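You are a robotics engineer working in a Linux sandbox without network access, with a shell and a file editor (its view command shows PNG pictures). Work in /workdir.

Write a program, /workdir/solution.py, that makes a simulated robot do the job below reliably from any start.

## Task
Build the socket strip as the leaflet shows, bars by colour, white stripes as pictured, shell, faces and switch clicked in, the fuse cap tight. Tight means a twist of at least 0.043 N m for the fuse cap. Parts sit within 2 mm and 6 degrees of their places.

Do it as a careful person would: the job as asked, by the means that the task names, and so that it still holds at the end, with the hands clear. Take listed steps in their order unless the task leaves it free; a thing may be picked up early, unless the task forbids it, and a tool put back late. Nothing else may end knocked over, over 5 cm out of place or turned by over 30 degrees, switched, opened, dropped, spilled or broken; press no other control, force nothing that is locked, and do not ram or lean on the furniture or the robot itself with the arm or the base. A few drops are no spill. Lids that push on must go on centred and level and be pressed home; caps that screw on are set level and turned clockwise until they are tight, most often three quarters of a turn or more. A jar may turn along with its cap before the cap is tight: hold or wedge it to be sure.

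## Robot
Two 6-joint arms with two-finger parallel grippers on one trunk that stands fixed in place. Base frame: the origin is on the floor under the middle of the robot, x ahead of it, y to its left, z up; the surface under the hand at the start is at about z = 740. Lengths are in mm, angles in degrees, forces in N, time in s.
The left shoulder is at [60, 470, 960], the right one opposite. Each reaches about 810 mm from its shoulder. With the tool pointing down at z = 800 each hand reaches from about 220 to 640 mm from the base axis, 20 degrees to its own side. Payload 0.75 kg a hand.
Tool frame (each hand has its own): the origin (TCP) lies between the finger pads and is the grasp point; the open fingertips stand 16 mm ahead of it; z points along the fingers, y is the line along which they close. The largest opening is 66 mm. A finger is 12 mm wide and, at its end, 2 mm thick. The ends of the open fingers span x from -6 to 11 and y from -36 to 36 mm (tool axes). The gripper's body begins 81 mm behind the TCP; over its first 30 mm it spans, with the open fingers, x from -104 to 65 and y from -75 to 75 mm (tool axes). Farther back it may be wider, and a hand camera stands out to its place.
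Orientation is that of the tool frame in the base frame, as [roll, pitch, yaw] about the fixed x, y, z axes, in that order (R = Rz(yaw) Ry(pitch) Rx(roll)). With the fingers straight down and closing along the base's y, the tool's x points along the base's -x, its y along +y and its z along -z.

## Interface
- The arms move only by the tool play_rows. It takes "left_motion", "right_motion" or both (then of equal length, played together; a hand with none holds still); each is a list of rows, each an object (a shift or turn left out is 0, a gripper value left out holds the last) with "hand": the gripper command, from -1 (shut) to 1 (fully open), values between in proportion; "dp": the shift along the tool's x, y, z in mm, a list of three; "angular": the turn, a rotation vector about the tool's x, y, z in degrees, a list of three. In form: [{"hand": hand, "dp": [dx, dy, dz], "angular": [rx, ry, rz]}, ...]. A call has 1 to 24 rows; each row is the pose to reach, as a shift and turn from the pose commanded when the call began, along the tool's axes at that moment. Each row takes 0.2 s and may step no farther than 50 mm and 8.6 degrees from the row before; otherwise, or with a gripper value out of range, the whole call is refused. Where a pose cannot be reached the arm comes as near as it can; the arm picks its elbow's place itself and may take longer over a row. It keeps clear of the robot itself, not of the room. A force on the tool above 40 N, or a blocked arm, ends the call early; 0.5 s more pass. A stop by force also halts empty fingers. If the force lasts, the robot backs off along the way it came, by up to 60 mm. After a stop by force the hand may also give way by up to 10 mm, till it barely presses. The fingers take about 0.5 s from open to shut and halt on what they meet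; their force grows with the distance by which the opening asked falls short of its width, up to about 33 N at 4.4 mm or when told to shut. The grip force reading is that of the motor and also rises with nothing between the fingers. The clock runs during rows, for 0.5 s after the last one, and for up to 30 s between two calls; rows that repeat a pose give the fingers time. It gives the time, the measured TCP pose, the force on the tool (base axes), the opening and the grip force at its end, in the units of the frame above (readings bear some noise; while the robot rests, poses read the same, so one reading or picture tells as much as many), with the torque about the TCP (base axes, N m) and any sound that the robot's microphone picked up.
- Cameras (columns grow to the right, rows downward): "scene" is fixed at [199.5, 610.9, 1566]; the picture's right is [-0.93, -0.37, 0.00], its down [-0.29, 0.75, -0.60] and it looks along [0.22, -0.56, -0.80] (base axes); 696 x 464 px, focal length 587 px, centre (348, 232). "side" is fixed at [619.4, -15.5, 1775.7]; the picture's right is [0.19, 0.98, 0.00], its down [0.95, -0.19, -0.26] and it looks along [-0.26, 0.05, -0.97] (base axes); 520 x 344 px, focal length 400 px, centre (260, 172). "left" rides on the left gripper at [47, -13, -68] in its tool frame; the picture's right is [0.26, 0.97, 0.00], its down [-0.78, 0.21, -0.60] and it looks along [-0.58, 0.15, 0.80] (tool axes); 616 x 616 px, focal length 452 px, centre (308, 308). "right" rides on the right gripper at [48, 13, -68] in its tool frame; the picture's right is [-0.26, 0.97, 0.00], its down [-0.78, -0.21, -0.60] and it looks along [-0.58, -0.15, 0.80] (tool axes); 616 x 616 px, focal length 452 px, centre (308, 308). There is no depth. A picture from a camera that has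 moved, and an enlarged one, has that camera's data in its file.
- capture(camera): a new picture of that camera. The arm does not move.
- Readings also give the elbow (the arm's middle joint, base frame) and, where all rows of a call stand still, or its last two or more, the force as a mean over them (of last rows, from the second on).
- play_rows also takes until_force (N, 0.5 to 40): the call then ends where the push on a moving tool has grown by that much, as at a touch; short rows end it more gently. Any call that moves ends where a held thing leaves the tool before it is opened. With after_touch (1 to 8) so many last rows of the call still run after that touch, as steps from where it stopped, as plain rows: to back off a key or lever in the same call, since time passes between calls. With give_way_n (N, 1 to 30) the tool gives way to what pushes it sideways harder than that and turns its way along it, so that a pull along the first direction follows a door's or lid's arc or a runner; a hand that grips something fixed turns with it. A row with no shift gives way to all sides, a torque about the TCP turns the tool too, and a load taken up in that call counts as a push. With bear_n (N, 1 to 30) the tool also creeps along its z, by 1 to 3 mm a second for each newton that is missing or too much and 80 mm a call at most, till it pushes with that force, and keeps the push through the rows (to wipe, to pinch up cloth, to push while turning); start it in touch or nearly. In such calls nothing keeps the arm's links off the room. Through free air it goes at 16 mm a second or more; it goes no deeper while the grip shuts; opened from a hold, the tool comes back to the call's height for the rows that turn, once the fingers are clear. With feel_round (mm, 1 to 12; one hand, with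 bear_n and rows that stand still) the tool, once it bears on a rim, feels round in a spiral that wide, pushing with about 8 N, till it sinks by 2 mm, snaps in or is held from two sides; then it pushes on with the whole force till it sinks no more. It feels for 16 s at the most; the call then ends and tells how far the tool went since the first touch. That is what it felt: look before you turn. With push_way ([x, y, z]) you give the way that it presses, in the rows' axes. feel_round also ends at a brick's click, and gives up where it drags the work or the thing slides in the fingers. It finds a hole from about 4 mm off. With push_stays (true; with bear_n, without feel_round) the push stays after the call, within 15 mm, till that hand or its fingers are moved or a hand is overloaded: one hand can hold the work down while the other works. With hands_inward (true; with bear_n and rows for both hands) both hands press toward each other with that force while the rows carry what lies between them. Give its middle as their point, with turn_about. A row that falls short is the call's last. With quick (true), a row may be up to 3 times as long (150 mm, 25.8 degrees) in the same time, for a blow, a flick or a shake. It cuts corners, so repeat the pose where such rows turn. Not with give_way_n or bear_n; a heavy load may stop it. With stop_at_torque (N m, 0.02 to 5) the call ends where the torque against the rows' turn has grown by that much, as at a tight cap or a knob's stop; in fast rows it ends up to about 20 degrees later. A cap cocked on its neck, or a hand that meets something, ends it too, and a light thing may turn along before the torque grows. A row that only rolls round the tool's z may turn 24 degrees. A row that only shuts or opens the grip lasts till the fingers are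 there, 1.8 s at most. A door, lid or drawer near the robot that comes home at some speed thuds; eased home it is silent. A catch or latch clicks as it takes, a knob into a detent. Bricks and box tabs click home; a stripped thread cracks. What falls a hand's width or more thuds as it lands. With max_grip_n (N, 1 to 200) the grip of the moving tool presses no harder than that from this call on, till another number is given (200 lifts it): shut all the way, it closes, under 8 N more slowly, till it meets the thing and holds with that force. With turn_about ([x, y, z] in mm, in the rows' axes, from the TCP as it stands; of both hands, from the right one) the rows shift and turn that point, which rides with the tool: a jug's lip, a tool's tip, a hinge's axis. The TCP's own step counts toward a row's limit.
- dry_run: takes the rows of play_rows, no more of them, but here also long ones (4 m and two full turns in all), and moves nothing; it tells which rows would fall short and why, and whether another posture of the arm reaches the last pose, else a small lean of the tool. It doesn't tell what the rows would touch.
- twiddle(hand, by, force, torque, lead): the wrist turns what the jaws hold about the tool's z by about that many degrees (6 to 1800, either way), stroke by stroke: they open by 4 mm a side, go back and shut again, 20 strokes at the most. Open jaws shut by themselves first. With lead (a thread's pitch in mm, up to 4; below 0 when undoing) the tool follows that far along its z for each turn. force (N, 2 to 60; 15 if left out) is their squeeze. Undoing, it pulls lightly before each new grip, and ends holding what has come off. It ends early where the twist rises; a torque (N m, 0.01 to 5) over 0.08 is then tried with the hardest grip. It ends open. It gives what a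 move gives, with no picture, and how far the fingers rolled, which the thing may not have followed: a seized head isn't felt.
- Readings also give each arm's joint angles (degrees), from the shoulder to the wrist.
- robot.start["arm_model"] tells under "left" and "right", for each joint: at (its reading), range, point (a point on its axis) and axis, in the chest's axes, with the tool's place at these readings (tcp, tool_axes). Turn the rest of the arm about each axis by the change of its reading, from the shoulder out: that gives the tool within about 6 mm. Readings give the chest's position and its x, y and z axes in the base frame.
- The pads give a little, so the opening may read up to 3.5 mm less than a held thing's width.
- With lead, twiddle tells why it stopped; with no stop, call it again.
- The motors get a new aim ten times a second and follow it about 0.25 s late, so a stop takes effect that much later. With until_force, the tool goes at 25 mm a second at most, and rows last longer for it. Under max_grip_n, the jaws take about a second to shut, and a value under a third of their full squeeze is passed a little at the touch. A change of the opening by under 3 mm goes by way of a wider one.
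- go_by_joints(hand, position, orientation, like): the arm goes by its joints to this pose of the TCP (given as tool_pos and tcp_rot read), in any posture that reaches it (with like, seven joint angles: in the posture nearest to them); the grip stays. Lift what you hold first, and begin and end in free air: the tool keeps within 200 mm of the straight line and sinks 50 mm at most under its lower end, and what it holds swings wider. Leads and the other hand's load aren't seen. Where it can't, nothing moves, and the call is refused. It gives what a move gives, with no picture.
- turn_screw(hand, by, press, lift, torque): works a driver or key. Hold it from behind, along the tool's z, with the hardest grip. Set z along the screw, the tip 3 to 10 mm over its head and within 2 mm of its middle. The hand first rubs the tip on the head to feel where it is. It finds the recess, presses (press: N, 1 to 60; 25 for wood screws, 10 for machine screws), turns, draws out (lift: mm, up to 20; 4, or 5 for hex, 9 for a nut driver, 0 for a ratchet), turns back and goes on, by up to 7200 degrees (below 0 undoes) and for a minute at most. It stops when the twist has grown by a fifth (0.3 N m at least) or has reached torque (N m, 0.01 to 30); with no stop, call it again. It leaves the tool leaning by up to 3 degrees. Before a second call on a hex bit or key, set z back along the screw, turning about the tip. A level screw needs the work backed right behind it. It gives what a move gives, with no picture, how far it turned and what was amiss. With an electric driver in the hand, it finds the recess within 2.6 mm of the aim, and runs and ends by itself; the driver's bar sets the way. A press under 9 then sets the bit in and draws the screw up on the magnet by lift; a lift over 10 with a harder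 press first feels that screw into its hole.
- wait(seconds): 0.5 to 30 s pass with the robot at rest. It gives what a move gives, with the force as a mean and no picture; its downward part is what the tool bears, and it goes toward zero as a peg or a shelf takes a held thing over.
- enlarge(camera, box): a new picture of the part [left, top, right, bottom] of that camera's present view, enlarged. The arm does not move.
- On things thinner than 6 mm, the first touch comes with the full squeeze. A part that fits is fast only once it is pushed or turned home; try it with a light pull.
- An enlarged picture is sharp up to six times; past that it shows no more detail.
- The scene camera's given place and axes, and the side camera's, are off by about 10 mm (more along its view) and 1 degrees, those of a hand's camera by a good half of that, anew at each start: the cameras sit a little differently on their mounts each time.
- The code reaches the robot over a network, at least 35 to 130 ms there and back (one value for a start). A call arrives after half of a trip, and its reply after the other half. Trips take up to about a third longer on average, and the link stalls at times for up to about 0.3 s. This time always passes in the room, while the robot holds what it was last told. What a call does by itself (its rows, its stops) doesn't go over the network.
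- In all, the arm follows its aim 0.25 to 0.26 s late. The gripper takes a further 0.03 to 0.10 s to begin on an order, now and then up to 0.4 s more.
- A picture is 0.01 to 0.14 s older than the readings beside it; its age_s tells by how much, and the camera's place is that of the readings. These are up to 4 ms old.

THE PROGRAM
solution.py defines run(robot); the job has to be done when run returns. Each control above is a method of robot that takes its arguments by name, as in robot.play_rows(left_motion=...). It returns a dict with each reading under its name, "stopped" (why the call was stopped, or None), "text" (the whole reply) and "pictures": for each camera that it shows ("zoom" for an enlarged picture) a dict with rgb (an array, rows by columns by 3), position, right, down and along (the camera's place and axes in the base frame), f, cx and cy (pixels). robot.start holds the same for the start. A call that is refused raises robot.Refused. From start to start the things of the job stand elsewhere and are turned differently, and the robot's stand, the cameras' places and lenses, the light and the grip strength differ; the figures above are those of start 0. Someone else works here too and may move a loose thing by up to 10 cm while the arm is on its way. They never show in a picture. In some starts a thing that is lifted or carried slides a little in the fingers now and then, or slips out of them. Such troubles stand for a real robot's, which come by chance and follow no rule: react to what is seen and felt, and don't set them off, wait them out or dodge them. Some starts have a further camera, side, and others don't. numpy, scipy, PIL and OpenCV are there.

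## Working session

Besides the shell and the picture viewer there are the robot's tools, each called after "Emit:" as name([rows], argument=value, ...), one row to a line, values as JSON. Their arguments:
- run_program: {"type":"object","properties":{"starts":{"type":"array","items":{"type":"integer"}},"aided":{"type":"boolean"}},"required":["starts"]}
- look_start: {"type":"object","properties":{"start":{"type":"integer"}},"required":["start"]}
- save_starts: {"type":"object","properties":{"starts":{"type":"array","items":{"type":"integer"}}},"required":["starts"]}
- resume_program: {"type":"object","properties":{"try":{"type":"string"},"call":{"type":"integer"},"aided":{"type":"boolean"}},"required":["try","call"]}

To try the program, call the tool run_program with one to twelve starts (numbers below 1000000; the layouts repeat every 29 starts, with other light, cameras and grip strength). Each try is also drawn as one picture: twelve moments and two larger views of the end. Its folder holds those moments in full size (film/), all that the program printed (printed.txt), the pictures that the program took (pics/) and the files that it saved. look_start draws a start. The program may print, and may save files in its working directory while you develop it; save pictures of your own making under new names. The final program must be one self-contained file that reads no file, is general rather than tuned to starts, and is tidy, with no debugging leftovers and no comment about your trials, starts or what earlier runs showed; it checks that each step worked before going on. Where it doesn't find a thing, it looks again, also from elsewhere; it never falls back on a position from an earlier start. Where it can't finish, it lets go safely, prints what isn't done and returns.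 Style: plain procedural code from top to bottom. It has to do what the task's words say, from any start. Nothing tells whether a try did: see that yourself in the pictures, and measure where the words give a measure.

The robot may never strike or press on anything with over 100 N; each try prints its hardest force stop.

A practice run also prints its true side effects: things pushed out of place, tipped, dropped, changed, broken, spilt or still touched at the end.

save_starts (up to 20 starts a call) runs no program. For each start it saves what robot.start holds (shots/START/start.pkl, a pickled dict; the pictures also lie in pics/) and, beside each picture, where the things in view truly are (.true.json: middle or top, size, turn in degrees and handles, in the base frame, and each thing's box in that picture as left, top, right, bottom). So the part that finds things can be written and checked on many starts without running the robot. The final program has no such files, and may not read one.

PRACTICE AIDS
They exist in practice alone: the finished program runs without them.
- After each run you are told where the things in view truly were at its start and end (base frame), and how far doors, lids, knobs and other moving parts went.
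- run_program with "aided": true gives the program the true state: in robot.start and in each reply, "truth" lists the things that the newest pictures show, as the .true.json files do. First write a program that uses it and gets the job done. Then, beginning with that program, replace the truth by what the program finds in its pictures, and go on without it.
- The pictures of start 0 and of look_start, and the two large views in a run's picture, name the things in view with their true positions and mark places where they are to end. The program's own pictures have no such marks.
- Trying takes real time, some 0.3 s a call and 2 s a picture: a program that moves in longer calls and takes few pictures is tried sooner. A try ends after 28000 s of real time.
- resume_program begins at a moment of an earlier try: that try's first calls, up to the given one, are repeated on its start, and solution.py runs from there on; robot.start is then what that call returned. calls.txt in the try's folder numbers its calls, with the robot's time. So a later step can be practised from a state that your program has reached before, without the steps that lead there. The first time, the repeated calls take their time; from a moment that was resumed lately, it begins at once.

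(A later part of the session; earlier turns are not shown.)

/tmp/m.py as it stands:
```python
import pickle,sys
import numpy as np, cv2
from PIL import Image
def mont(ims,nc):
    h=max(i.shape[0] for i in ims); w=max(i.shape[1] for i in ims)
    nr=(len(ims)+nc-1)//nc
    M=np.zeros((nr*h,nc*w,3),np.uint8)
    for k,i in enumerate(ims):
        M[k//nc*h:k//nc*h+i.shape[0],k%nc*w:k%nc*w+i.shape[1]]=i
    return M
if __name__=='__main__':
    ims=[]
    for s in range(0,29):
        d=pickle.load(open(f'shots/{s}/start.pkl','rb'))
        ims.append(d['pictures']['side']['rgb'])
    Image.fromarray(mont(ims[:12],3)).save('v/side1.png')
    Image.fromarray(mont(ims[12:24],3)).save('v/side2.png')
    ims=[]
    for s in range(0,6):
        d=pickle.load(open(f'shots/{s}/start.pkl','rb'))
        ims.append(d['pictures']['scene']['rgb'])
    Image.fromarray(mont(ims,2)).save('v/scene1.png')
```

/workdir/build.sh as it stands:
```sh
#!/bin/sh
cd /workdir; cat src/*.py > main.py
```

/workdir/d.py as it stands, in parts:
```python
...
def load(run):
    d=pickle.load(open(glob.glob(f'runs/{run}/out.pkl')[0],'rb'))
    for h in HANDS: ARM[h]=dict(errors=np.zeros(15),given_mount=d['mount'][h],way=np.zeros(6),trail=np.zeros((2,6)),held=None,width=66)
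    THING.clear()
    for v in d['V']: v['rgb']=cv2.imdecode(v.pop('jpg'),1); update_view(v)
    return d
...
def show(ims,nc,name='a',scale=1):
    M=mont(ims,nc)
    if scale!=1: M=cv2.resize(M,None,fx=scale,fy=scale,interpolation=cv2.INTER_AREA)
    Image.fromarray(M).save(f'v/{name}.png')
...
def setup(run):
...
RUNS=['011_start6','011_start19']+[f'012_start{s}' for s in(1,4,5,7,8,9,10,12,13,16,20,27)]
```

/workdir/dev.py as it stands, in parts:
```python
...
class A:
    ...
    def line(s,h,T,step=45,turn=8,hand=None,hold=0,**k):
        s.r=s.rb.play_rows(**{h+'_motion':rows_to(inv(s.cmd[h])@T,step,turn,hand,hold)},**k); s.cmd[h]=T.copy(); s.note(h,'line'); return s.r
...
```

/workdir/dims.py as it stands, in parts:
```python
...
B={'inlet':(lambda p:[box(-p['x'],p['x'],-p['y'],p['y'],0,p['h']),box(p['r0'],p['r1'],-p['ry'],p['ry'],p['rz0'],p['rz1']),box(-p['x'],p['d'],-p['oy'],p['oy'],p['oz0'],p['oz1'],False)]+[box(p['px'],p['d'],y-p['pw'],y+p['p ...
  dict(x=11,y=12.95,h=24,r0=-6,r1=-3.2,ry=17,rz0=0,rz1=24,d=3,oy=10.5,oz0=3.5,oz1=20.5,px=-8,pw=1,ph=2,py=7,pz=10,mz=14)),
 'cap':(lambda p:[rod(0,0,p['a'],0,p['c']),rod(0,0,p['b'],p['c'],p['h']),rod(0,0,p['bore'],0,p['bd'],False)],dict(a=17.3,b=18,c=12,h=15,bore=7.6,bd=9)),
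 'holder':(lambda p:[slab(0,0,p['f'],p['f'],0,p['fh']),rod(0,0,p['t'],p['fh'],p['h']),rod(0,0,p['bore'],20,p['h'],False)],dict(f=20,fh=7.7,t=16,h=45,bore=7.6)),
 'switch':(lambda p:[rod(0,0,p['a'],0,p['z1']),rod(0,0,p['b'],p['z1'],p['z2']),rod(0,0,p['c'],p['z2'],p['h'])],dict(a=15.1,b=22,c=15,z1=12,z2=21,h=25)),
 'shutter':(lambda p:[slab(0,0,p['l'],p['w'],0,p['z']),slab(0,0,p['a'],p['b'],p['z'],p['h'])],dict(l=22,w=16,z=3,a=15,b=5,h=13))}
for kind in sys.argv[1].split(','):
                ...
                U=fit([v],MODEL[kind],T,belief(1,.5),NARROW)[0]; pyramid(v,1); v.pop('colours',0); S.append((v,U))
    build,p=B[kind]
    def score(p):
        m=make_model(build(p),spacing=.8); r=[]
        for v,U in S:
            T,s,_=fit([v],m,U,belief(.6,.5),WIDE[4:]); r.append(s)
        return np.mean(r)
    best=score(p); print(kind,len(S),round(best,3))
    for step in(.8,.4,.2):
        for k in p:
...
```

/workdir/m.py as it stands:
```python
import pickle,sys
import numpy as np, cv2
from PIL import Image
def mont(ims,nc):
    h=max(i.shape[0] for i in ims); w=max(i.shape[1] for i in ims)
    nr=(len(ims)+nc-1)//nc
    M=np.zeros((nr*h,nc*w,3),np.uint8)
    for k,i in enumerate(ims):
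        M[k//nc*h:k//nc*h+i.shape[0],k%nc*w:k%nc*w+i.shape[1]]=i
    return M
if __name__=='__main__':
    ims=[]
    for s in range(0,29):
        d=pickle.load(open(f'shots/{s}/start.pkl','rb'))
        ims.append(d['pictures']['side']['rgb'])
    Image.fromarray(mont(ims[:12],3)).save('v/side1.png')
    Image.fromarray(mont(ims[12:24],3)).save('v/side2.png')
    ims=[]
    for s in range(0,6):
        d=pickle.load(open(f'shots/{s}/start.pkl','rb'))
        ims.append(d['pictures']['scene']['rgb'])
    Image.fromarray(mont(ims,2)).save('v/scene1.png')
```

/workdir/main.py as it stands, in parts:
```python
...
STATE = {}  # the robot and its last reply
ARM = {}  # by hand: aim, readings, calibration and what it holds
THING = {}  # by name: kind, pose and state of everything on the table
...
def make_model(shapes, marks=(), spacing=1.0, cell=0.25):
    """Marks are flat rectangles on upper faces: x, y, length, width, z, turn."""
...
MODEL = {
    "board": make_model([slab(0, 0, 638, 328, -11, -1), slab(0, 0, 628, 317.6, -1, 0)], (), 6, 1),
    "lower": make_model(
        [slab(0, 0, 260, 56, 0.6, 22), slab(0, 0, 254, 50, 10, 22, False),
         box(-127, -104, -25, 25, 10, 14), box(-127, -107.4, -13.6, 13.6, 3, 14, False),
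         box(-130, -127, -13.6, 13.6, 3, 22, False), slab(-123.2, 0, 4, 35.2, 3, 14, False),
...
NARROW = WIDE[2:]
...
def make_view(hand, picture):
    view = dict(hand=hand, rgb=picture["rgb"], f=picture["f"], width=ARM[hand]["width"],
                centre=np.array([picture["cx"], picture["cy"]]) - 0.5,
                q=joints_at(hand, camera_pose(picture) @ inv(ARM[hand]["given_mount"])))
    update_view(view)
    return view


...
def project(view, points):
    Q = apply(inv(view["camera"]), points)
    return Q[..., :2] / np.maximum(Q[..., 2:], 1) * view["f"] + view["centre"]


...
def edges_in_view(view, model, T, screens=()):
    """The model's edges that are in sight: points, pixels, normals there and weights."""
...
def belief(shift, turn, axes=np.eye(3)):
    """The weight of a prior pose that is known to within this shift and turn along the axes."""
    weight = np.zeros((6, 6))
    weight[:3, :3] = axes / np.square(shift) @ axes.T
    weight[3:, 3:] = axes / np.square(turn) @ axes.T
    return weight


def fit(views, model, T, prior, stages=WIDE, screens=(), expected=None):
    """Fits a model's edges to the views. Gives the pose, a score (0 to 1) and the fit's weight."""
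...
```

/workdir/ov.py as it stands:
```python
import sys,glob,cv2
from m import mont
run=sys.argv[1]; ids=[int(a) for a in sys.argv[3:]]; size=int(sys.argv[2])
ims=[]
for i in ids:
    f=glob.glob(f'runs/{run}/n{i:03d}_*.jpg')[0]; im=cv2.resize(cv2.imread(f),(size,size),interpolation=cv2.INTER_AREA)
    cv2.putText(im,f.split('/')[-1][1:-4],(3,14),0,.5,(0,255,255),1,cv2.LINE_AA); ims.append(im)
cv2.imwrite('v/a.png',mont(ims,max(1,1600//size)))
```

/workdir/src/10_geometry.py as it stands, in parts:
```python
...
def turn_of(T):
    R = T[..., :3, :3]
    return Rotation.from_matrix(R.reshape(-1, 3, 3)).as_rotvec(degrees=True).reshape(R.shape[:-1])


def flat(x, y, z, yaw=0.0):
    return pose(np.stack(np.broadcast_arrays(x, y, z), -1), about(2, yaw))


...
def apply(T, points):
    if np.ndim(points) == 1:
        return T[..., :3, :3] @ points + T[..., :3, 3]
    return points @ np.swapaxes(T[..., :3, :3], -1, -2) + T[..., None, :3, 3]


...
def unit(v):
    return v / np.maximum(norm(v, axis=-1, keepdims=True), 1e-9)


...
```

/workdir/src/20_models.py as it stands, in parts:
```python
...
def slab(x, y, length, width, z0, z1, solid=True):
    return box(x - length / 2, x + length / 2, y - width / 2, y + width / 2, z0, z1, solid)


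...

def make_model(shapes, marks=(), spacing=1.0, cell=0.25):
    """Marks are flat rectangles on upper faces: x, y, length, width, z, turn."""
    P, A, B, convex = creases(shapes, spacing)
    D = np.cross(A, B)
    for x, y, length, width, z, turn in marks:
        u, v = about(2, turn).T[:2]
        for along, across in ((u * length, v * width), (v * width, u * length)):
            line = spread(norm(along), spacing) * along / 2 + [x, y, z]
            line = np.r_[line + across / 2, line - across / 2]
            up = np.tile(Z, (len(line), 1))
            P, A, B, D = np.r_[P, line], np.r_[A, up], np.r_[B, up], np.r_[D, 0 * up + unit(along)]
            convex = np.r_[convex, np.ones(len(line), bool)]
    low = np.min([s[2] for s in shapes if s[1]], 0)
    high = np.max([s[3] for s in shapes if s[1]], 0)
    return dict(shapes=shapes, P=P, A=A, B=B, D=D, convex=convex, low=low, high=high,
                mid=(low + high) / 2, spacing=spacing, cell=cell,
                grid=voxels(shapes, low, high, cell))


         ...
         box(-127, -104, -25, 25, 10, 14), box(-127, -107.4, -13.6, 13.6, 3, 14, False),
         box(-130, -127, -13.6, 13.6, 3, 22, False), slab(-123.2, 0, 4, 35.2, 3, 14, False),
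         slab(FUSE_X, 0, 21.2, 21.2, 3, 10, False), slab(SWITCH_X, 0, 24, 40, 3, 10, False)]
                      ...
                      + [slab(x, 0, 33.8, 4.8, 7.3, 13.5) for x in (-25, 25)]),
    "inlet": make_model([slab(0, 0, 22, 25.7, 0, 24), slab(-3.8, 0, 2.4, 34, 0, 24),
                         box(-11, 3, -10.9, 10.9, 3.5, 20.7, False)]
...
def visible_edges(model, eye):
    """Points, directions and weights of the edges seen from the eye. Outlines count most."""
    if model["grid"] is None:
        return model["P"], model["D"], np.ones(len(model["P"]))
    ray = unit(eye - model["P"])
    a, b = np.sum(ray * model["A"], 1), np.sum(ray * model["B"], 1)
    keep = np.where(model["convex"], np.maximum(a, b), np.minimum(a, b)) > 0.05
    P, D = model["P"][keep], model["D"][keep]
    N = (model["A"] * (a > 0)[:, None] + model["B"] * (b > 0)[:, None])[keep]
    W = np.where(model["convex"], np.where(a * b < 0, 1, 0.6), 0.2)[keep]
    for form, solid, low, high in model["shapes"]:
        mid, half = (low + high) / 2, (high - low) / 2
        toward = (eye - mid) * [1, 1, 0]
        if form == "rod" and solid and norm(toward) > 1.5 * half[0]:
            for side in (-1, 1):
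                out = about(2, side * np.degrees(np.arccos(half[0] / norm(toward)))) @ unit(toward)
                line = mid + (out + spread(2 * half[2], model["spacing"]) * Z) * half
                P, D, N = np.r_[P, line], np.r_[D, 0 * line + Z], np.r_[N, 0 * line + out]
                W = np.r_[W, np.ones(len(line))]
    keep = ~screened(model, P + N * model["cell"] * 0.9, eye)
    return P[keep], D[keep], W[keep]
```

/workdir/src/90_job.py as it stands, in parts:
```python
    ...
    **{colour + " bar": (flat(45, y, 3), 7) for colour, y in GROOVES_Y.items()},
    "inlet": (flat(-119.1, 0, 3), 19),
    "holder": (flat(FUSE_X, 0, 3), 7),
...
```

Emit:
resume_program(try="022_start14", call=98)

```text
start 14: the program ran to its end; ended at 621 s after 237 calls; force stops 0; side effects: st inlet is still touched; picture: runs/023_start14/film.png
truly, at the start (base frame, mm): lower shell middle [509.0, -30.0, 762.0], turned -90.0 degrees; brown contact bar middle [359.0, 187.0, 764.0], turned -90.0 degrees; green contact bar middle [394.0, 187.0, 764.0], turned -90.0 degrees; blue contact bar middle [429.0, 187.0, 764.0], turned -90.0 degrees; power inlet middle [323.0, -46.0, 763.0], turned 139.0 degrees; fuse holder middle [483.0, 218.0, 773.0], turned -59.0 degrees; ceramic fuse middle [357.0, -200.0, 769.0], turned -90.0 degrees; safety shutter middle [336.0, 45.0, 757.0], turned -150.0 degrees; safety shutter middle [453.0, -252.0, 757.0], turned 83.0 degrees; safety shutter middle [292.0, -99.0, 746.0], turned -112.0 degrees; upper shell middle [414.0, -30.0, 762.0], turned -90.0 degrees; switch button middle [370.0, -383.0, 752.0], turned 43.0 degrees; fuse cap middle [357.0, -315.0, 758.0], turned 90.0 degrees; socket face middle [603.0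, -154.0, 758.0], turned -156.0 degrees; socket face middle [580.0, -342.0, 758.0], turned -13.0 degrees; socket face middle [631.0, -240.0, 758.0], turned -58.0 degrees
truly, at the end (base frame, mm): lower shell middle [527.0, 154.0, 762.0], turned -107.0 degrees; brown contact bar middle [501.0, 115.0, 765.0], turned -107.0 degrees; green contact bar middle [515.0, 111.0, 765.0], turned 73.0 degrees; blue contact bar middle [528.0, 107.0, 765.0], turned 73.0 degrees; power inlet middle [561.0, 267.0, 810.0], turned -106.0 degrees; fuse holder middle [483.0, 218.0, 773.0], turned -59.0 degrees; safety shutter middle [336.0, 45.0, 757.0], turned -150.0 degrees; safety shutter middle [453.0, -252.0, 757.0], turned 83.0 degrees; safety shutter middle [292.0, -99.0, 746.0], turned -112.0 degrees; upper shell middle [414.0, -30.0, 762.0], turned -90.0 degrees; switch button middle [370.0, -383.0, 752.0], turned 43.0 degrees; fuse cap middle [357.0, -315.0, 758.0], turned 90.0 degrees; socket face middle [603.0, -154.0, 758.0], turned -157.0 degrees; socket face middle [580.0, -342.0, 758.0], turned -13.0 degrees; socket face middle [631.0, -240.0, 758.0], turned -58.0 degrees; folded white t-shirt middle [493.0, 466.0, 769.0], turned -89.0 degrees
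gap brown bar -0.1
gap green bar 5.9
gap blue bar 0.2
Trying again: the inlet does not go in
END holding
```

```bash
cd /workdir; cat runs/023_start14/log.txt | cut -c1-150
```

```text
strip plan -8.824273381909428
carry lower left -8.8 [530. 145. 751.] -106.0 tilt 0.0
  [1] pick lower 0.65 [-0.2 -0.2  0.3] [ 0.1  0.2 -0. ] sd [0.1 0.1 0.3]
   at grasp [ 1.4 -1.   1.9]
   at grasp [ 0.6 -1.3  1.6]
   closed 55.7 56.0 [ 0.8 -1.9  1.9]
  [2] look_in_hand lower 0.47 [0.8 0.  0.2] [-0.1 -0.  -0.3] sd [0.1 0.1 0.2]
  [3] look_at_strip lower 0.63 [-1.6  0.9  0.4] [ 0.2  0.  -0. ] sd [0.1 0.1 0.3]
brown bar direct left 0.6 t 272.9
  [4] pick brown bar 0.48 [-0.7  0.3  0.1] [ 0.1 -0.6 -0. ] sd [0.1 0.5 1.1]
   at grasp [-0.2 -1.1  0.3]
   closed 4.4 4.8 [-0.3 -1.1 -0.1]
  [5] look_in_hand brown bar 0.49 [ 0.1 -0.4  0.1] [ 0.1 -0.   0.1] sd [0.1 0.2 0.7]
  [6] look_at_strip lower 0.60 [-0.3 -0.4  0.1] [-0.   0.  -0.1] sd [0.1 0.2 0.4]
   peck [-0.6  1.3  5.3] [ 0.7 -0.1  2.4]
   peck [-0.1 -1.2  3.3] [-2.4  1.3  1.7]
   sink [-0.3  1.5  3. ] [-4.8  4.   6.8]
   sink [0.1 2.5 3.2] [-0.3  0.3  7.7]
   sink [0.6 1.2 3.3] [-4.3  3.4  3.7]
   sink [ 0.7  0.7 -0.1] [-5.5  3.1  2.7]
  [7] seat_gap lower 0.71 [-0.6 -0.   0. ] [-0.  -0.1  0.1] sd [0.4 0.4 0.5]
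  [8] seat_gap brown bar 0.62 [-0.1  0.4 -0.2] [ 0.2  0.5 -0.1] sd [0.2 0.1 0.3]
gap brown bar -0.1
dump brown bar t 325.1
green bar direct left 1.0 t 325.1
  [9] pick green bar 0.50 [-0.4 -0.3  0.1] [-0.  -0.1 -0.1] sd [0.1 0.2 0.6]
   at grasp [ 0.7 -1.3  1. ]
   closed 4.3 4.8 [ 0.5 -0.8 -0. ]
  [10] look_in_hand green bar 0.49 [ 0.  -0.   0.3] [-0.7  0.2  0.1] sd [0.1 0.1 0.6]
  [11] look_at_strip lower 0.58 [ 0.2 -0.1  0.1] [-0.   0.  -0.1] sd [0.3 0.2 1.3]
   peck [1.  0.7 5. ] [ 1.8 -0.9  1.3]
   peck [-0.9 -0.4  3.1] [-3.3  2.4  2.7]
   sink [3.3 2.5 6.3] [ 3.4 -3.8  3.3]
   sink [0.2 2.5 6.5] [-5.3  5.3  3.3]
   sink [1.6 2.8 6.2] [-0.6 -0.9  5.4]
   sink [1.  2.6 5.8] [-1.1  0.8  7.7]
   sink [1.3 1.7 6.1] [-5.5  4.7  3.9]
   sink [2.8 3.2 5.5] [ 3.7 -2.8  8.5]
  [12] look_in_hand green bar 0.54 [-0.2  0.2  0.5] [-0.4  0.2 -0.2] sd [0.1 0.1 0.6]
  [13] look_at_strip lower 0.63 [-0.9  0.2 -0. ] [ 0.   0.  -0.3] sd [0.3 0.1 0.7]
   peck [-0.8  1.   3.8] [-5.5  4.8  0.8]
   sink [1.5 2.6 6.1] [ 1.2 -2.2  4.8]
   sink [1.6 3.3 6.1] [ 2.5 -0.9  7.6]
   sink [1.4 2.5 6.2] [-1.6  0.   3.3]
   sink [-0.   4.2  6.3] [-5.1  3.4  0.6]
   sink [1.8 2.9 6. ] [-4.3  2.2  1.6]
   sink [0.4 4.1 5.7] [ 2.1 -1.5  5.6]
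  [14] look_in_hand green bar 0.52 [-0.2  0.1  0.6] [-0.3  0.1  0.1] sd [0.1 0.1 0.6]
  [15] look_at_strip lower 0.64 [0.1 0.1 0. ] [-0.  0. -0.] sd [0.2 0.1 0.7]
   peck [-0.7  0.7  1.9] [ 1.  -1.9 -0.3]
   sink [ 0.1  0.6 -0.1] [-0.4  0.1  7.1]
  [16] seat_gap lower 0.77 [-0.1 -0.2  0. ] [-0.1 -0.1  0. ] sd [0.3 0.3 0.3]
  [17] seat_gap green bar 0.51 [0.1 0.1 5.9] [-0.1 -0.5 -0. ] sd [0.3 0.1 0.4]
gap green bar 5.9
dump green bar t 435.4
blue bar direct left 2.1 t 435.4
  [18] pick blue bar 0.52 [-0.3 -0.8  0. ] [-0.3  0.3 -0. ] sd [0.1 0.2 0.6]
   at grasp [ 0.1  0.6 -0.4]
   closed 4.0 4.8 [-0.1  0.3 -1.3]
  [19] look_in_hand blue bar 0.40 [ 0.  -0.5  0.2] [-0.9  0.3  0.4] sd [0.1 0.1 0.6]
  [20] look_at_strip lower 0.60 [ 0.2 -0.  -0. ] [ 0.   0.  -0.1] sd [0.3 0.2 1.4]
   peck [ 0.5 -0.3  3. ] [-3.1  1.9  2.9]
   sink [1.8 2.1 6.1] [ 5.2 -4.2 -0.4]
   sink [-1.6  3.   6.5] [-6.9  5.5  4.1]
   sink [1.  3.5 6.3] [-3.   1.5  4.6]
   sink [1.1 2.9 6. ] [-4.8  4.8  2.7]
   sink [1.7 2.  6.1] [-0.3 -0.5  4.8]
   sink [1.6 1.3 5.6] [ 4.6 -3.9  4.5]
  [21] look_in_hand blue bar 0.33 [ 0.1 -0.3  0.3] [-0.6  0.1  0.4] sd [0.2 0.1 0.5]
  [22] look_at_strip lower 0.62 [ 0.1 -0.3 -0. ] [ 0.   0.  -0.1] sd [0.3 0.1 1. ]
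   peck [-0.7 -0.1  2.1] [ 1.1 -1.5  0. ]
   sink [ 0.5  0.8 -0.1] [-2.3  1.5  3. ]
  [23] seat_gap lower 0.75 [ 0.9 -0.4 -0. ] [-0.  -0.1  0.1] sd [0.3 0.3 0.4]
  [24] seat_gap blue bar 0.55 [ 0.  -0.4  0.2] [ 0.1  0.3 -0.2] sd [0.3 0.1 0.3]
gap blue bar 0.2
dump blue bar t 513.4
inlet direct left 0.1 t 513.4
  [25] pick inlet 0.52 [-0.4 -0.4 -0. ] [ 0.3  0.  -0. ] sd [0.1 0.1 0.2]
   at grasp [ 0.8 -0.2  1.9]
   closed 24.9 25.7 [ 0.5 -0.6  0.5]
  [26] look_in_hand inlet 0.70 [ 0.4  0.8 -1.1] [ 0.6 -0.3  0.1] sd [0.  0.1 0.2]
  [27] look_at_strip lower 0.65 [ 0.4 -0.1  0.1] [0. 0. 0.] sd [0.4 0.2 1.1]
   peck [ 0.2 -0.2 14.6] [ 1.4 -0.9  0. ]
   sink [ 0.4  0.1 10.4] [ 0.  -0.9  0.7]
   sink [0.2 0.8 9.7] [-3.9  2.5  4.4]
   sink [0.1 2.1 9.3] [ 1.  -2.2 11.4]
   sink [0.1 1.9 9.4] [-4.1  1.5  5.2]
   sink [-0.1  2.7  9.5] [0.  0.  5.5]
   sink [-0.   1.9  9.4] [-4.3  0.7  5.9]
   sink [1.4 2.4 9.5] [ 0.1 -0.6  5.5]
  [28] look_in_hand inlet 0.69 [-0.3  0.3  0.2] [ 0.4  0.  -0.1] sd [0.1 0.1 0.1]
  [29] look_at_strip lower 0.66 [ 1.  -0.1  0.1] [ 0.   0.  -0.4] sd [0.3 0.2 1.1]
   peck [-1.8  0.9 17.5] [ 1.2 -0.6  4.4]
   peck [ 1.1 -0.7 15.1] [-0.2  0.1  0.2]
   sink [ 0.1  2.  12.6] [-1.6  1.5  0.2]
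   sink [0.1 1.2 9.5] [-3.4  1.9  2. ]
   sink [0.  1.9 9.4] [ 0.8 -1.7 10.3]
   sink [0.3 1.5 9.6] [-2.7  1.1  6. ]
   sink [0.1 2.2 9.5] [-5.1  2.1  4.2]
   sink [-0.   3.   9.4] [-3.   1.5  4.5]
   sink [0.2 2.  9.6] [-5.   1.2  5.2]
   sink [0.3 2.6 9.5] [ 1.7 -1.8 10.6]
  [30] look_in_hand inlet 0.74 [ 0.1 -0.1 -0.2] [ 0.2 -0.1  0. ] sd [0.  0.1 0.1]
  [31] look_at_strip lower 0.66 [ 0.7 -0.1 -0. ] [-0.1  0.  -0.3] sd [0.3 0.2 1.1]
   peck [-0.9 -0.1 14.8] [1.2 0.2 0.9]
   sink [-0.6  0.2  9.5] [ 0.9 -0.2  4.6]
   sink [-0.6  0.8  9.5] [-6.4  3.5  5.5]
   sink [-0.5  1.6  8.9] [ 1.2 -0.3 11.3]
   sink [-0.3  1.8  9.1] [-6.2  3.9  5.3]
   sink [-0.4  3.   9.3] [-0.6  0.7  8.9]
   sink [-0.3  1.9  9.5] [-4.   1.4  5.8]
   sink [-0.7  3.1  9.3] [0.6 0.  7.3]
Trying again: the inlet does not go in
```

```bash
cd /workdir; python ov.py 023_start14 520 17 24 13 26 30 31; ls runs/023_start14/film | tail -3
```

```text
09_411s.png
10_513s.png
11_621s.png
```

View /workdir/v/a.png

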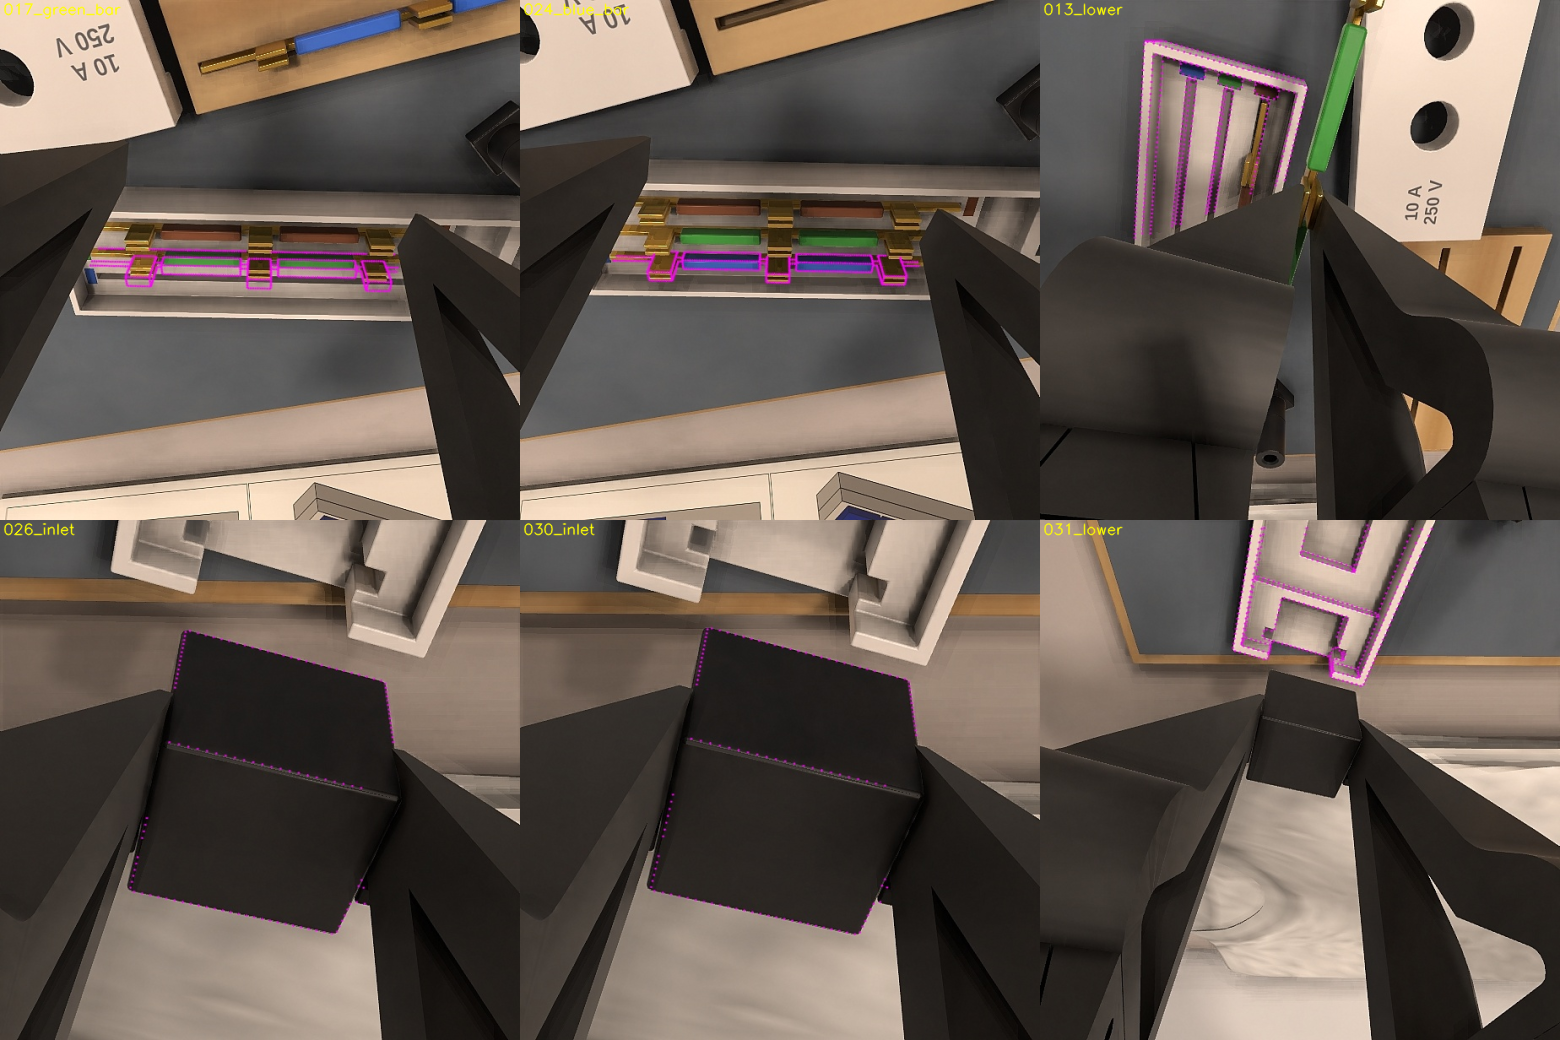

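```bash
cd /workdir; grep -h -B1 -A1 "truth.*inlet" runs/01[6-9]*/printed.txt runs/02[01]*/printed.txt | cut -c1-200 | head -12; grep -A22 "^inlet" runs/02[01]*/printed.txt | cut -c1-130 | head -60; ls runs/023_start14/pics | tail -8
```

```text
   open [-6.5  2.9 -7.4] [ 0.5 -0.   0.4] [ 1.2 -0.7  3.9] left joints allow a turn about the tool's z of: [310.0, -40.0]
{'stopped': None, 'text': 'every row is in reach', 'every row is in reach': '', 'truth': [{'name': 'lower shell', 'centre': [459.0, 70.0, 762.0], 'size': [260.0, 56.0, 22.0], 'yaw': -90.0, 'tilt': 0, 
   up [-3.   2.6 -9. ] [ 0.7  1.1 -0.7]
--
   truth blue contact bar [464.0, 30.0, 765.0] -90.0 0 [754.0, 776.0]
   truth power inlet [450.0, 194.0, 766.0] -90.0 0 [754.0, 778.0]
   truth fuse holder [450.0, 156.0, 776.0] -91.0 0 [754.0, 799.0]
runs/021_start14/printed.txt:inlet direct left 0.7 t 260.6
runs/021_start14/printed.txt-  [18] pick inlet 0.34 [-0.5  0.1 -0.3] [ 0.1  0.3 -0.3] sd [0.1 0.1 0.3]
runs/021_start14/printed.txt-   at grasp [-0.6 -1.1  1.1]
runs/021_start14/printed.txt-   closed 32.9 25.9 [ 1.  -1.7  0.3]
runs/021_start14/printed.txt-Trying again: the fingers did not close on the inlet
runs/021_start14/printed.txt-Traceback (most recent call last):
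runs/021_start14/printed.txt-  File "/workdir/main.py", line 1473, in put_in
runs/021_start14/printed.txt-    pick(name, plan["hand"], plan["grasp"])
runs/021_start14/printed.txt-    ~~~~^^^^^^^^^^^^^^^^^^^^^^^^^^^^^^^^^^^
runs/021_start14/printed.txt-  File "/workdir/main.py", line 1314, in pick
runs/021_start14/printed.txt-    raise Trouble("the fingers did not close on the %s" % name)
runs/021_start14/printed.txt-main.Trouble: the fingers did not close on the inlet
runs/021_start14/printed.txt-
runs/021_start14/printed.txt-During handling of the above exception, another exception occurred:
runs/021_start14/printed.txt-
runs/021_start14/printed.txt-Traceback (most recent call last):
runs/021_start14/printed.txt-  File "<frozen runpy>", line 203, in _run_module_as_main
runs/021_start14/printed.txt-  File "<frozen runpy>", line 88, in _run_code
runs/021_start14/printed.txt-    got = runpy.run_path("solution.py")["run"](Robot())
runs/021_start14/printed.txt-  File "solution.py", line 6, in run
runs/021_start14/printed.txt-    for name,step in INNER_STEPS.items(): put_in(name,*step)
runs/021_start14/printed.txt-                                          ~~~~~~^^^^^^^^^^^^
336_zoom.json
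336_zoom.png
337_left.json
337_left.png
358_zoom.json
358_zoom.png
359_left.json
359_left.png
```

```bash
cd /workdir; export OPENBLAS_NUM_THREADS=1; cat >> d.py <<'E'
def state(run,tag):
    a,t,s=pickle.load(open(f'runs/{run}/state_{tag}.pkl','rb')); ARM.update(a); THING.clear(); THING.update(t); STATE.update(s)
def pic(run,name,hand,width=None):
    j=json.load(open(f'runs/{run}/pics/{name}.json')); j['rgb']=cv2.imread(f'runs/{run}/pics/{name}.png')[...,::-1].copy()
    if width is not None: ARM[hand]['width']=width
    return make_view(hand,j)
E
cat > c.py <<'E'
from d import *
run='023_start14'; state(run,'blue bar'); print(sorted(glob.glob(f'runs/{run}/pics/*.png'))[-8:])
ims=[]
for a,b in (('336_zoom','337_left'),('358_zoom','359_left')):
    z,w=pic(run,a,'left',25),pic(run,b,'left',25); T,s,_=fit([w],MODEL['lower'],THING['lower']['pose'],belief([3,3,.3],[.2,.2,1.5]))
    T,s2,_=fit([w,z],MODEL['lower'],T,belief(.5,.2),NARROW); print(s,s2)
    im=cv2.resize(z['rgb'][:200,100:616],None,fx=3,fy=3,interpolation=cv2.INTER_CUBIC)
    for u in edges_in_view(z,make_model(MODEL['lower']['shapes'],(),.7,.25),T)[1]: cv2.circle(im,(int(((u[0]-100+.5)*3)*8),int((u[1]+.5)*3*8)),10,(255,0,255),-1,cv2.LINE_AA,3)
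    ims.append(im)
show(ims,1)
E
python c.py
```

```text
['runs/023_start14/pics/305_zoom.png', 'runs/023_start14/pics/307_zoom.png', 'runs/023_start14/pics/316_zoom.png', 'runs/023_start14/pics/317_left.png', 'runs/023_start14/pics/336_zoom.png', 'runs/023_start14/pics/337_left.png', 'runs/023_start14/pics/358_zoom.png', 'runs/023_start14/pics/359_left.png']
0.6550031250907205 0.6009234587305287
0.663027641637641 0.5963158151192938
```

View /workdir/v/a.png

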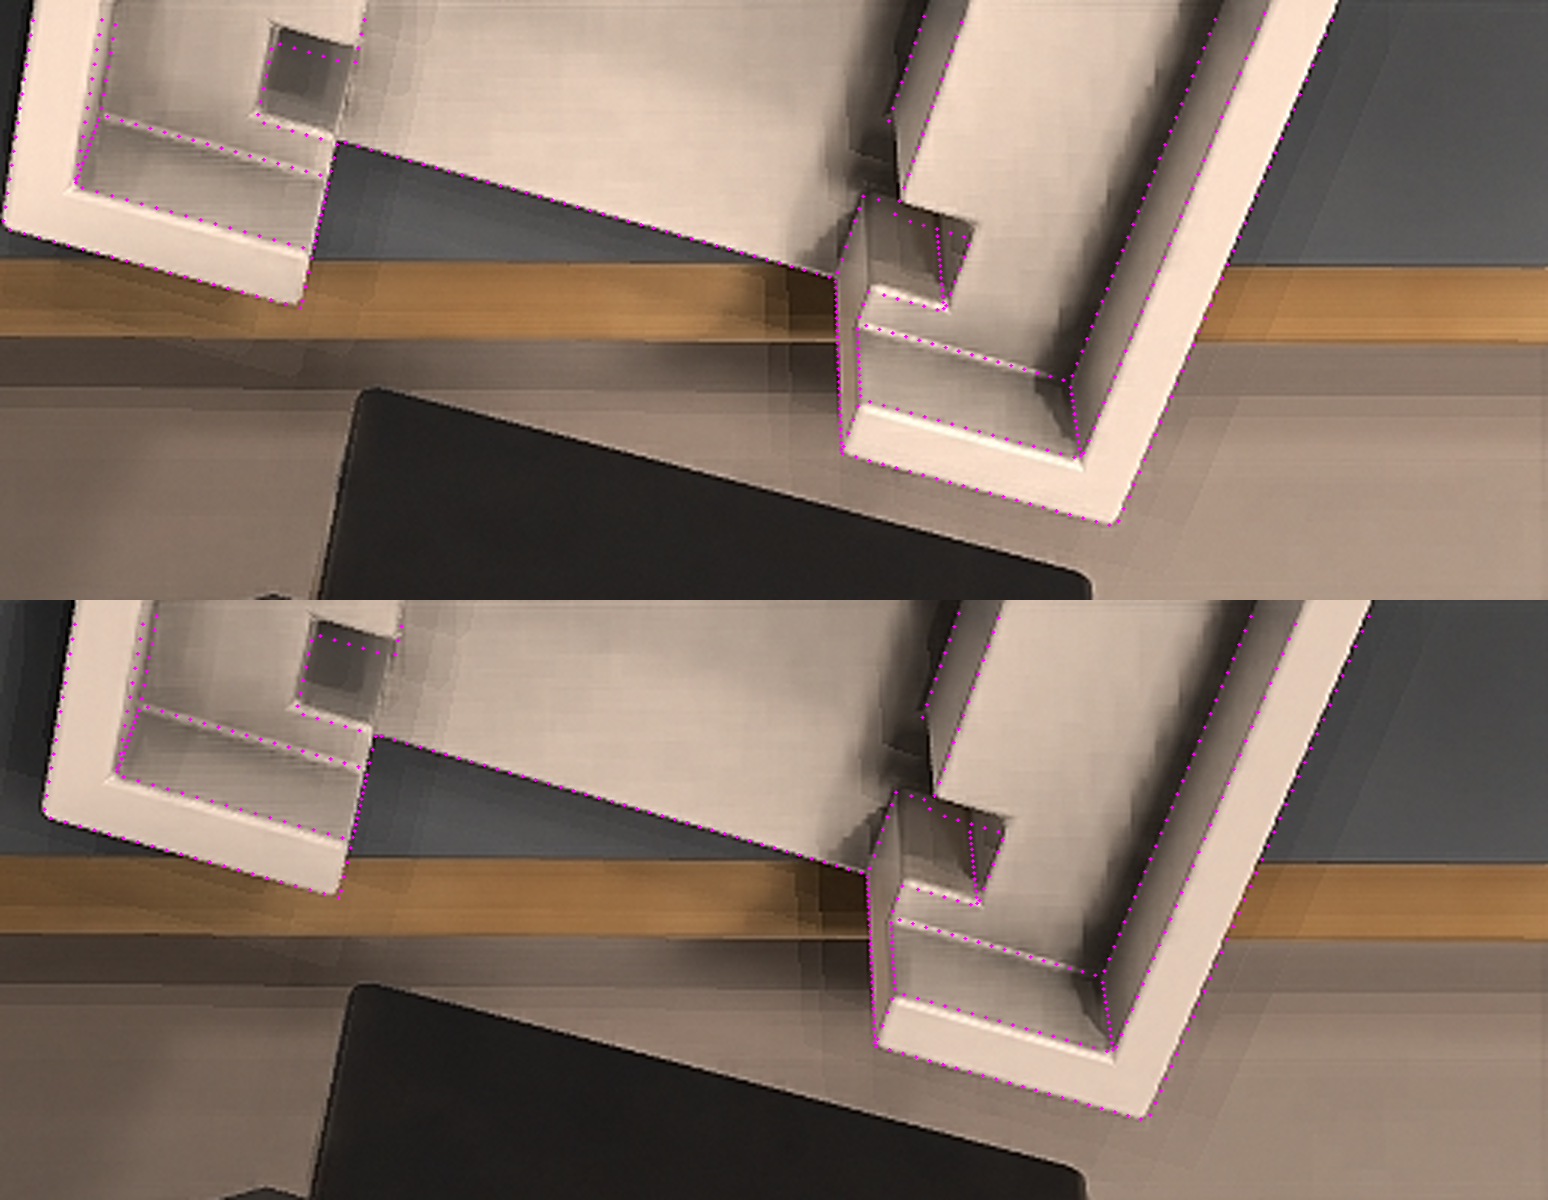

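```bash
cd /workdir; export OPENBLAS_NUM_THREADS=1; cat >> d.py <<'E'
def rect(view,T,x0,x1,y0,y1,z,s=16):
    """view rectified onto plane z of frame T, with mm ticks"""
    xs,ys=np.arange(x0,x1,1/s),np.arange(y0,y1,1/s); P=np.dstack([*np.meshgrid(xs,ys),np.full((len(ys),len(xs)),z)])
    im=cv2.remap(view['rgb'],project(view,apply(T,P)).astype(np.float32),None,cv2.INTER_CUBIC); im=np.uint8(255*(im/max(np.percentile(im,99),1)).clip(0,1)**.8)
    for x in range(int(np.ceil(x0)),int(x1)):
        u=int((x-x0)*s); cv2.line(im,(u,0),(u,14 if x%5==0 else 6),(255,255,0),1)
        if x%5==0: cv2.putText(im,str(x),(u-12,28),0,.4,(255,255,0),1)
    for y in range(int(np.ceil(y0)),int(y1)):
        u=int((y-y0)*s); cv2.line(im,(0,u),(14 if y%5==0 else 6,u),(255,255,0),1)
        if y%5==0: cv2.putText(im,str(y),(16,u+4),0,.4,(255,255,0),1)
    return im
E
cat > c.py <<'E'
from d import *
ims=[]
for run in RUNS[1:6]:
    d=setup(run); vs=[v for v in d['V'] if v['name']=='power inlet']; t=vs[0]['truth']
    if t['tilt']>1: continue
    v=vs[0]; T=fit(vs,MODEL['inlet'],d['W']@flat(*t['centre'][:2],t['foot_top_z'][0],t['yaw']),belief(2,[.05,.05,2]))[0]; T=fit([v],MODEL['inlet'],T,belief([1,1,.2],[.05,.05,1]),NARROW)[0]
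    ims.append(rect(v,T,-13,13,-19,19,24,15))
run='023_start14'; state(run,'blue bar'); w=pic(run,'359_left','left',25); T,s,_=fit([w],MODEL['lower'],THING['lower']['pose'],belief([3,3,.3],[.2,.2,1.5]))
show(ims[:3]+[rect(w,T,-129,-103,-19,19,14,15)],4)
E
python c.py
```

```text
(no output)
```

View /workdir/v/a.png

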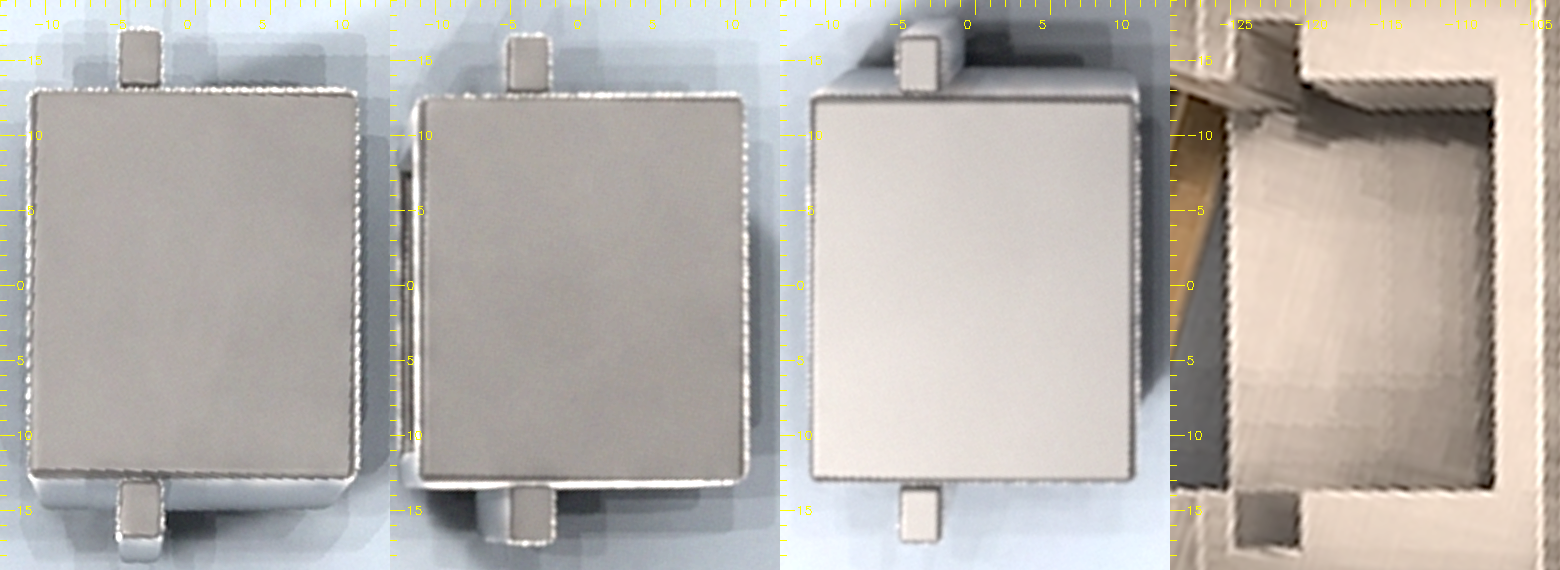

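```bash
cd /workdir; export OPENBLAS_NUM_THREADS=1; sed -i 's/slab(-123.2, 0, 4, 35.2, 3, 14, False)/slab(-122.5, 0, 4.2, 35.2, 3, 14, False)/; s/slab(0, 0, 22, 25.7, 0, 24), slab(-3.8, 0, 2.4, 34, 0, 24)/slab(0, 0, 22, 25.8, 0, 24), slab(-3.5, 0, 2.9, 34, 0, 24)/' src/20_models.py; sed -i 's/-119.1, 0, 3/-119, 0, 3/' src/90_job.py; ./build.sh; cat > c.py <<'E'
from d import *
run='023_start14'; state(run,'blue bar')
for f in sorted(glob.glob(f'runs/{run}/pics/*_left.png'))[-10:]:
    n=f.split('/')[-1][:-4]; w=pic(run,n,'left',25 if int(n[:3])>310 else 4.4)
    T,s,_=fit([w],MODEL['lower'],THING['lower']['pose'],belief([3,3,.3],[.2,.2,1.5])); o=[]
    for pr in (belief([3,3,3],[.2,.2,1.5]),belief([3,3,3],[1,1,1.5])):
        U,s2,F=fit([w],MODEL['lower'],T,pr,NARROW); D=inv(T)@U; o+=[round(s2,2),apply(D,np.array([45 if int(n[:3])<310 else -119,0,10]))-[45 if int(n[:3])<310 else -119,0,10],turn_of(D)]
    print(n,round(s,2),*o,apply(inv(T),w['camera'][:3,3]).round())
E
python c.py
```

```text
149_left 0.62 0.61 [-0.    0.02  0.15] [-0.01 -0.02  0.01] 0.61 [-0.01  0.03  0.26] [-0.06 -0.1   0.02] [-49.  18. 154.]
159_left 0.6 0.6 [0.01 0.   0.04] [-0.02 -0.01  0.  ] 0.6 [ 0.01 -0.03  0.18] [-0.19 -0.09 -0.01] [ 27. -17. 160.]
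195_left 0.54 0.55 [ 0.01 -0.04  0.09] [-0.03 -0.01  0.02] 0.56 [ 0.03 -0.04  0.05] [-0.33 -0.11 -0.  ] [137. -17. 170.]
217_left 0.61 0.62 [-0.   -0.   -0.02] [-0.03  0.01  0.01] 0.62 [-0.   -0.04  0.09] [-0.36  0.05  0.01] [142. -18. 169.]
243_left 0.61 0.61 [ 0.01 -0.04  0.12] [-0.03  0.01  0.02] 0.61 [ 0.01 -0.07  0.22] [-0.31  0.04  0.02] [141. -18. 168.]
267_left 0.52 0.52 [ 0.   -0.02  0.01] [-0.02 -0.01  0.01] 0.53 [ 0.02 -0.04 -0.05] [-0.25 -0.08  0.01] [137.  -3. 166.]
290_left 0.51 0.52 [-0.03  0.06 -0.34] [-0.02  0.   -0.  ] 0.53 [-0.03  0.02 -0.29] [-0.31  0.    0.01] [142.  -5. 165.]
317_left 0.67 0.67 [0.04 0.   0.1 ] [-0.02 -0.03  0.02] 0.69 [ 0.02 -0.03  0.02] [-0.25 -0.2   0.06] [-59.  16. 166.]
337_left 0.68 0.68 [0.06 0.01 0.16] [-0.03 -0.02  0.02] 0.7 [ 0.04 -0.03  0.08] [-0.26 -0.18  0.06] [-56.  13. 168.]
359_left 0.69 0.69 [ 0. -0. -0.] [-0.02 -0.02  0.01] 0.7 [-0.02 -0.04 -0.07] [-0.25 -0.18  0.05] [-57.  15. 169.]
```

```bash
cd /workdir; export OPENBLAS_NUM_THREADS=1; python - <<'E'
s=open('src/20_models.py').read()
s=s.replace("def make_model(shapes, marks=(), spacing=1.0, cell=0.25):","def make_model(shapes, marks=(), spacing=1.0, cell=0.25, rounding=0.4):")
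s=s.replace("mid=(low + high) / 2, spacing=spacing, cell=cell,\n","mid=(low + high) / 2, spacing=spacing, cell=cell,\n                rounding=rounding * (convex & (np.sum(A * B, 1) < 0.5))[:, None],\n")
s=s.replace('''    W = np.where(model["convex"], np.where(a * b < 0, 1, 0.6), 0.2)[keep]
''','''    W = np.where(model["convex"], np.where(a * b < 0, 1, 0.6), 0.2)[keep]
    both = model["A"] + model["B"]
    grazed = np.where((a * b < 0)[:, None], model["A"] * abs(b)[:, None] + model["B"] * abs(a)[:, None], both)
    inset = (model["rounding"] * (unit(grazed) - both))[keep]
''')
s=s.replace("W = np.r_[W, np.ones(len(line))]","W, inset = np.r_[W, np.ones(len(line))], np.r_[inset, 0 * line]")
s=s.replace("    return P[keep], D[keep], W[keep]\n","    return (P + inset)[keep], D[keep], W[keep]\n")
open('src/20_models.py','w').write(s)
s=open('dims.py').read()
s=s.replace("make_model(build(p),spacing=.8)","make_model(build(p),spacing=.8,rounding=p['r'])").replace("build,p=B[kind]","build,p=B[kind]; p=dict(r=.4,**p)").replace("(.8,.4,.2)","(.3,.15)")
s=s.replace("y=12.95,h=24,r0=-6,r1=-3.2","y=13,h=24,r0=-5,r1=-2").replace("oy=10.5,oz0=3.5,oz1=20.5","oy=10.8,oz0=3.5,oz1=20.5").replace("a=17.3,b=18,c=12,h=15,bore=7.6","a=18,b=18,c=12,h=15,bore=6.8").replace("fh=7.7,t=16,h=45,bore=7.6","fh=8,t=16,h=45,bore=7").replace("a=15.1,b=22,c=15,z1=12","a=15,b=22,c=15,z1=12")
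s=s.replace("'shutter':(lambda","'face':(lambda p:[slab(0,0,p['a'],p['a'],0,p['z']),slab(0,0,p['b'],p['b'],p['z'],p['h'])],dict(a=40,z=7,b=46,h=15)),\n 'shutter':(lambda")
open('dims.py','w').write(s)
E
./build.sh; (timeout 570 python dims.py inlet,face > o1.txt 2>&1 & timeout 570 python dims.py cap,holder,switch,shutter > o2.txt 2>&1; wait); cat o1.txt o2.txt
```

```text
inlet 42 0.447
0.3 0.46 {'r': 0.7, 'x': 11, 'y': 13, 'h': 24, 'r0': -5, 'r1': -2, 'ry': 17, 'rz0': 0, 'rz1': 24, 'd': 3, 'oy': 10.8, 'oz0': 3.8, 'oz1': 20.8, 'px': -7.7, 'pw': 1, 'ph': 2, 'py': 7, 'pz': 10, 'mz': 14}
0.15 0.468 {'r': 0.85, 'x': 11, 'y': 13, 'h': 24, 'r0': -5, 'r1': -2, 'ry': 17, 'rz0': -0.15, 'rz1': 24, 'd': 3, 'oy': 10.65, 'oz0': 3.8, 'oz1': 20.65, 'px': -7.7, 'pw': 1.15, 'ph': 2, 'py': 7, 'pz': 10, 'mz': 14}
face 28 0.527
0.3 0.614 {'r': 0.7, 'a': 39.7, 'z': 5.8, 'b': 46, 'h': 15}
0.15 0.62 {'r': 0.7, 'a': 39.85, 'z': 5.95, 'b': 46.15, 'h': 15}
cap 32 0.391
0.3 0.45 {'r': 1.0, 'a': 18, 'b': 18, 'c': 12, 'h': 15, 'bore': 6.2, 'bd': 9}
0.15 0.467 {'r': 1.15, 'a': 17.85, 'b': 17.85, 'c': 12, 'h': 15.15, 'bore': 6.2, 'bd': 9}
holder 29 0.456
0.3 0.48 {'r': 0.4, 'f': 19.7, 'fh': 8, 't': 16, 'h': 45, 'bore': 7.3}
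0.15 0.486 {'r': 0.25, 'f': 19.7, 'fh': 8, 't': 16, 'h': 45, 'bore': 7.3}
switch 30 0.44
0.3 0.454 {'r': 0.7, 'a': 15, 'b': 22, 'c': 15, 'z1': 12, 'z2': 21, 'h': 25}
0.15 0.47 {'r': 0.55, 'a': 15.15, 'b': 22, 'c': 15, 'z1': 12.3, 'z2': 21, 'h': 25}
shutter 30 0.426
0.3 0.427 {'r': 0.4, 'l': 22, 'w': 16, 'z': 3, 'a': 15.3, 'b': 5, 'h': 13}
0.15 0.436 {'r': 0.55, 'l': 21.85, 'w': 16, 'z': 3, 'a': 15.3, 'b': 5, 'h': 13}
```

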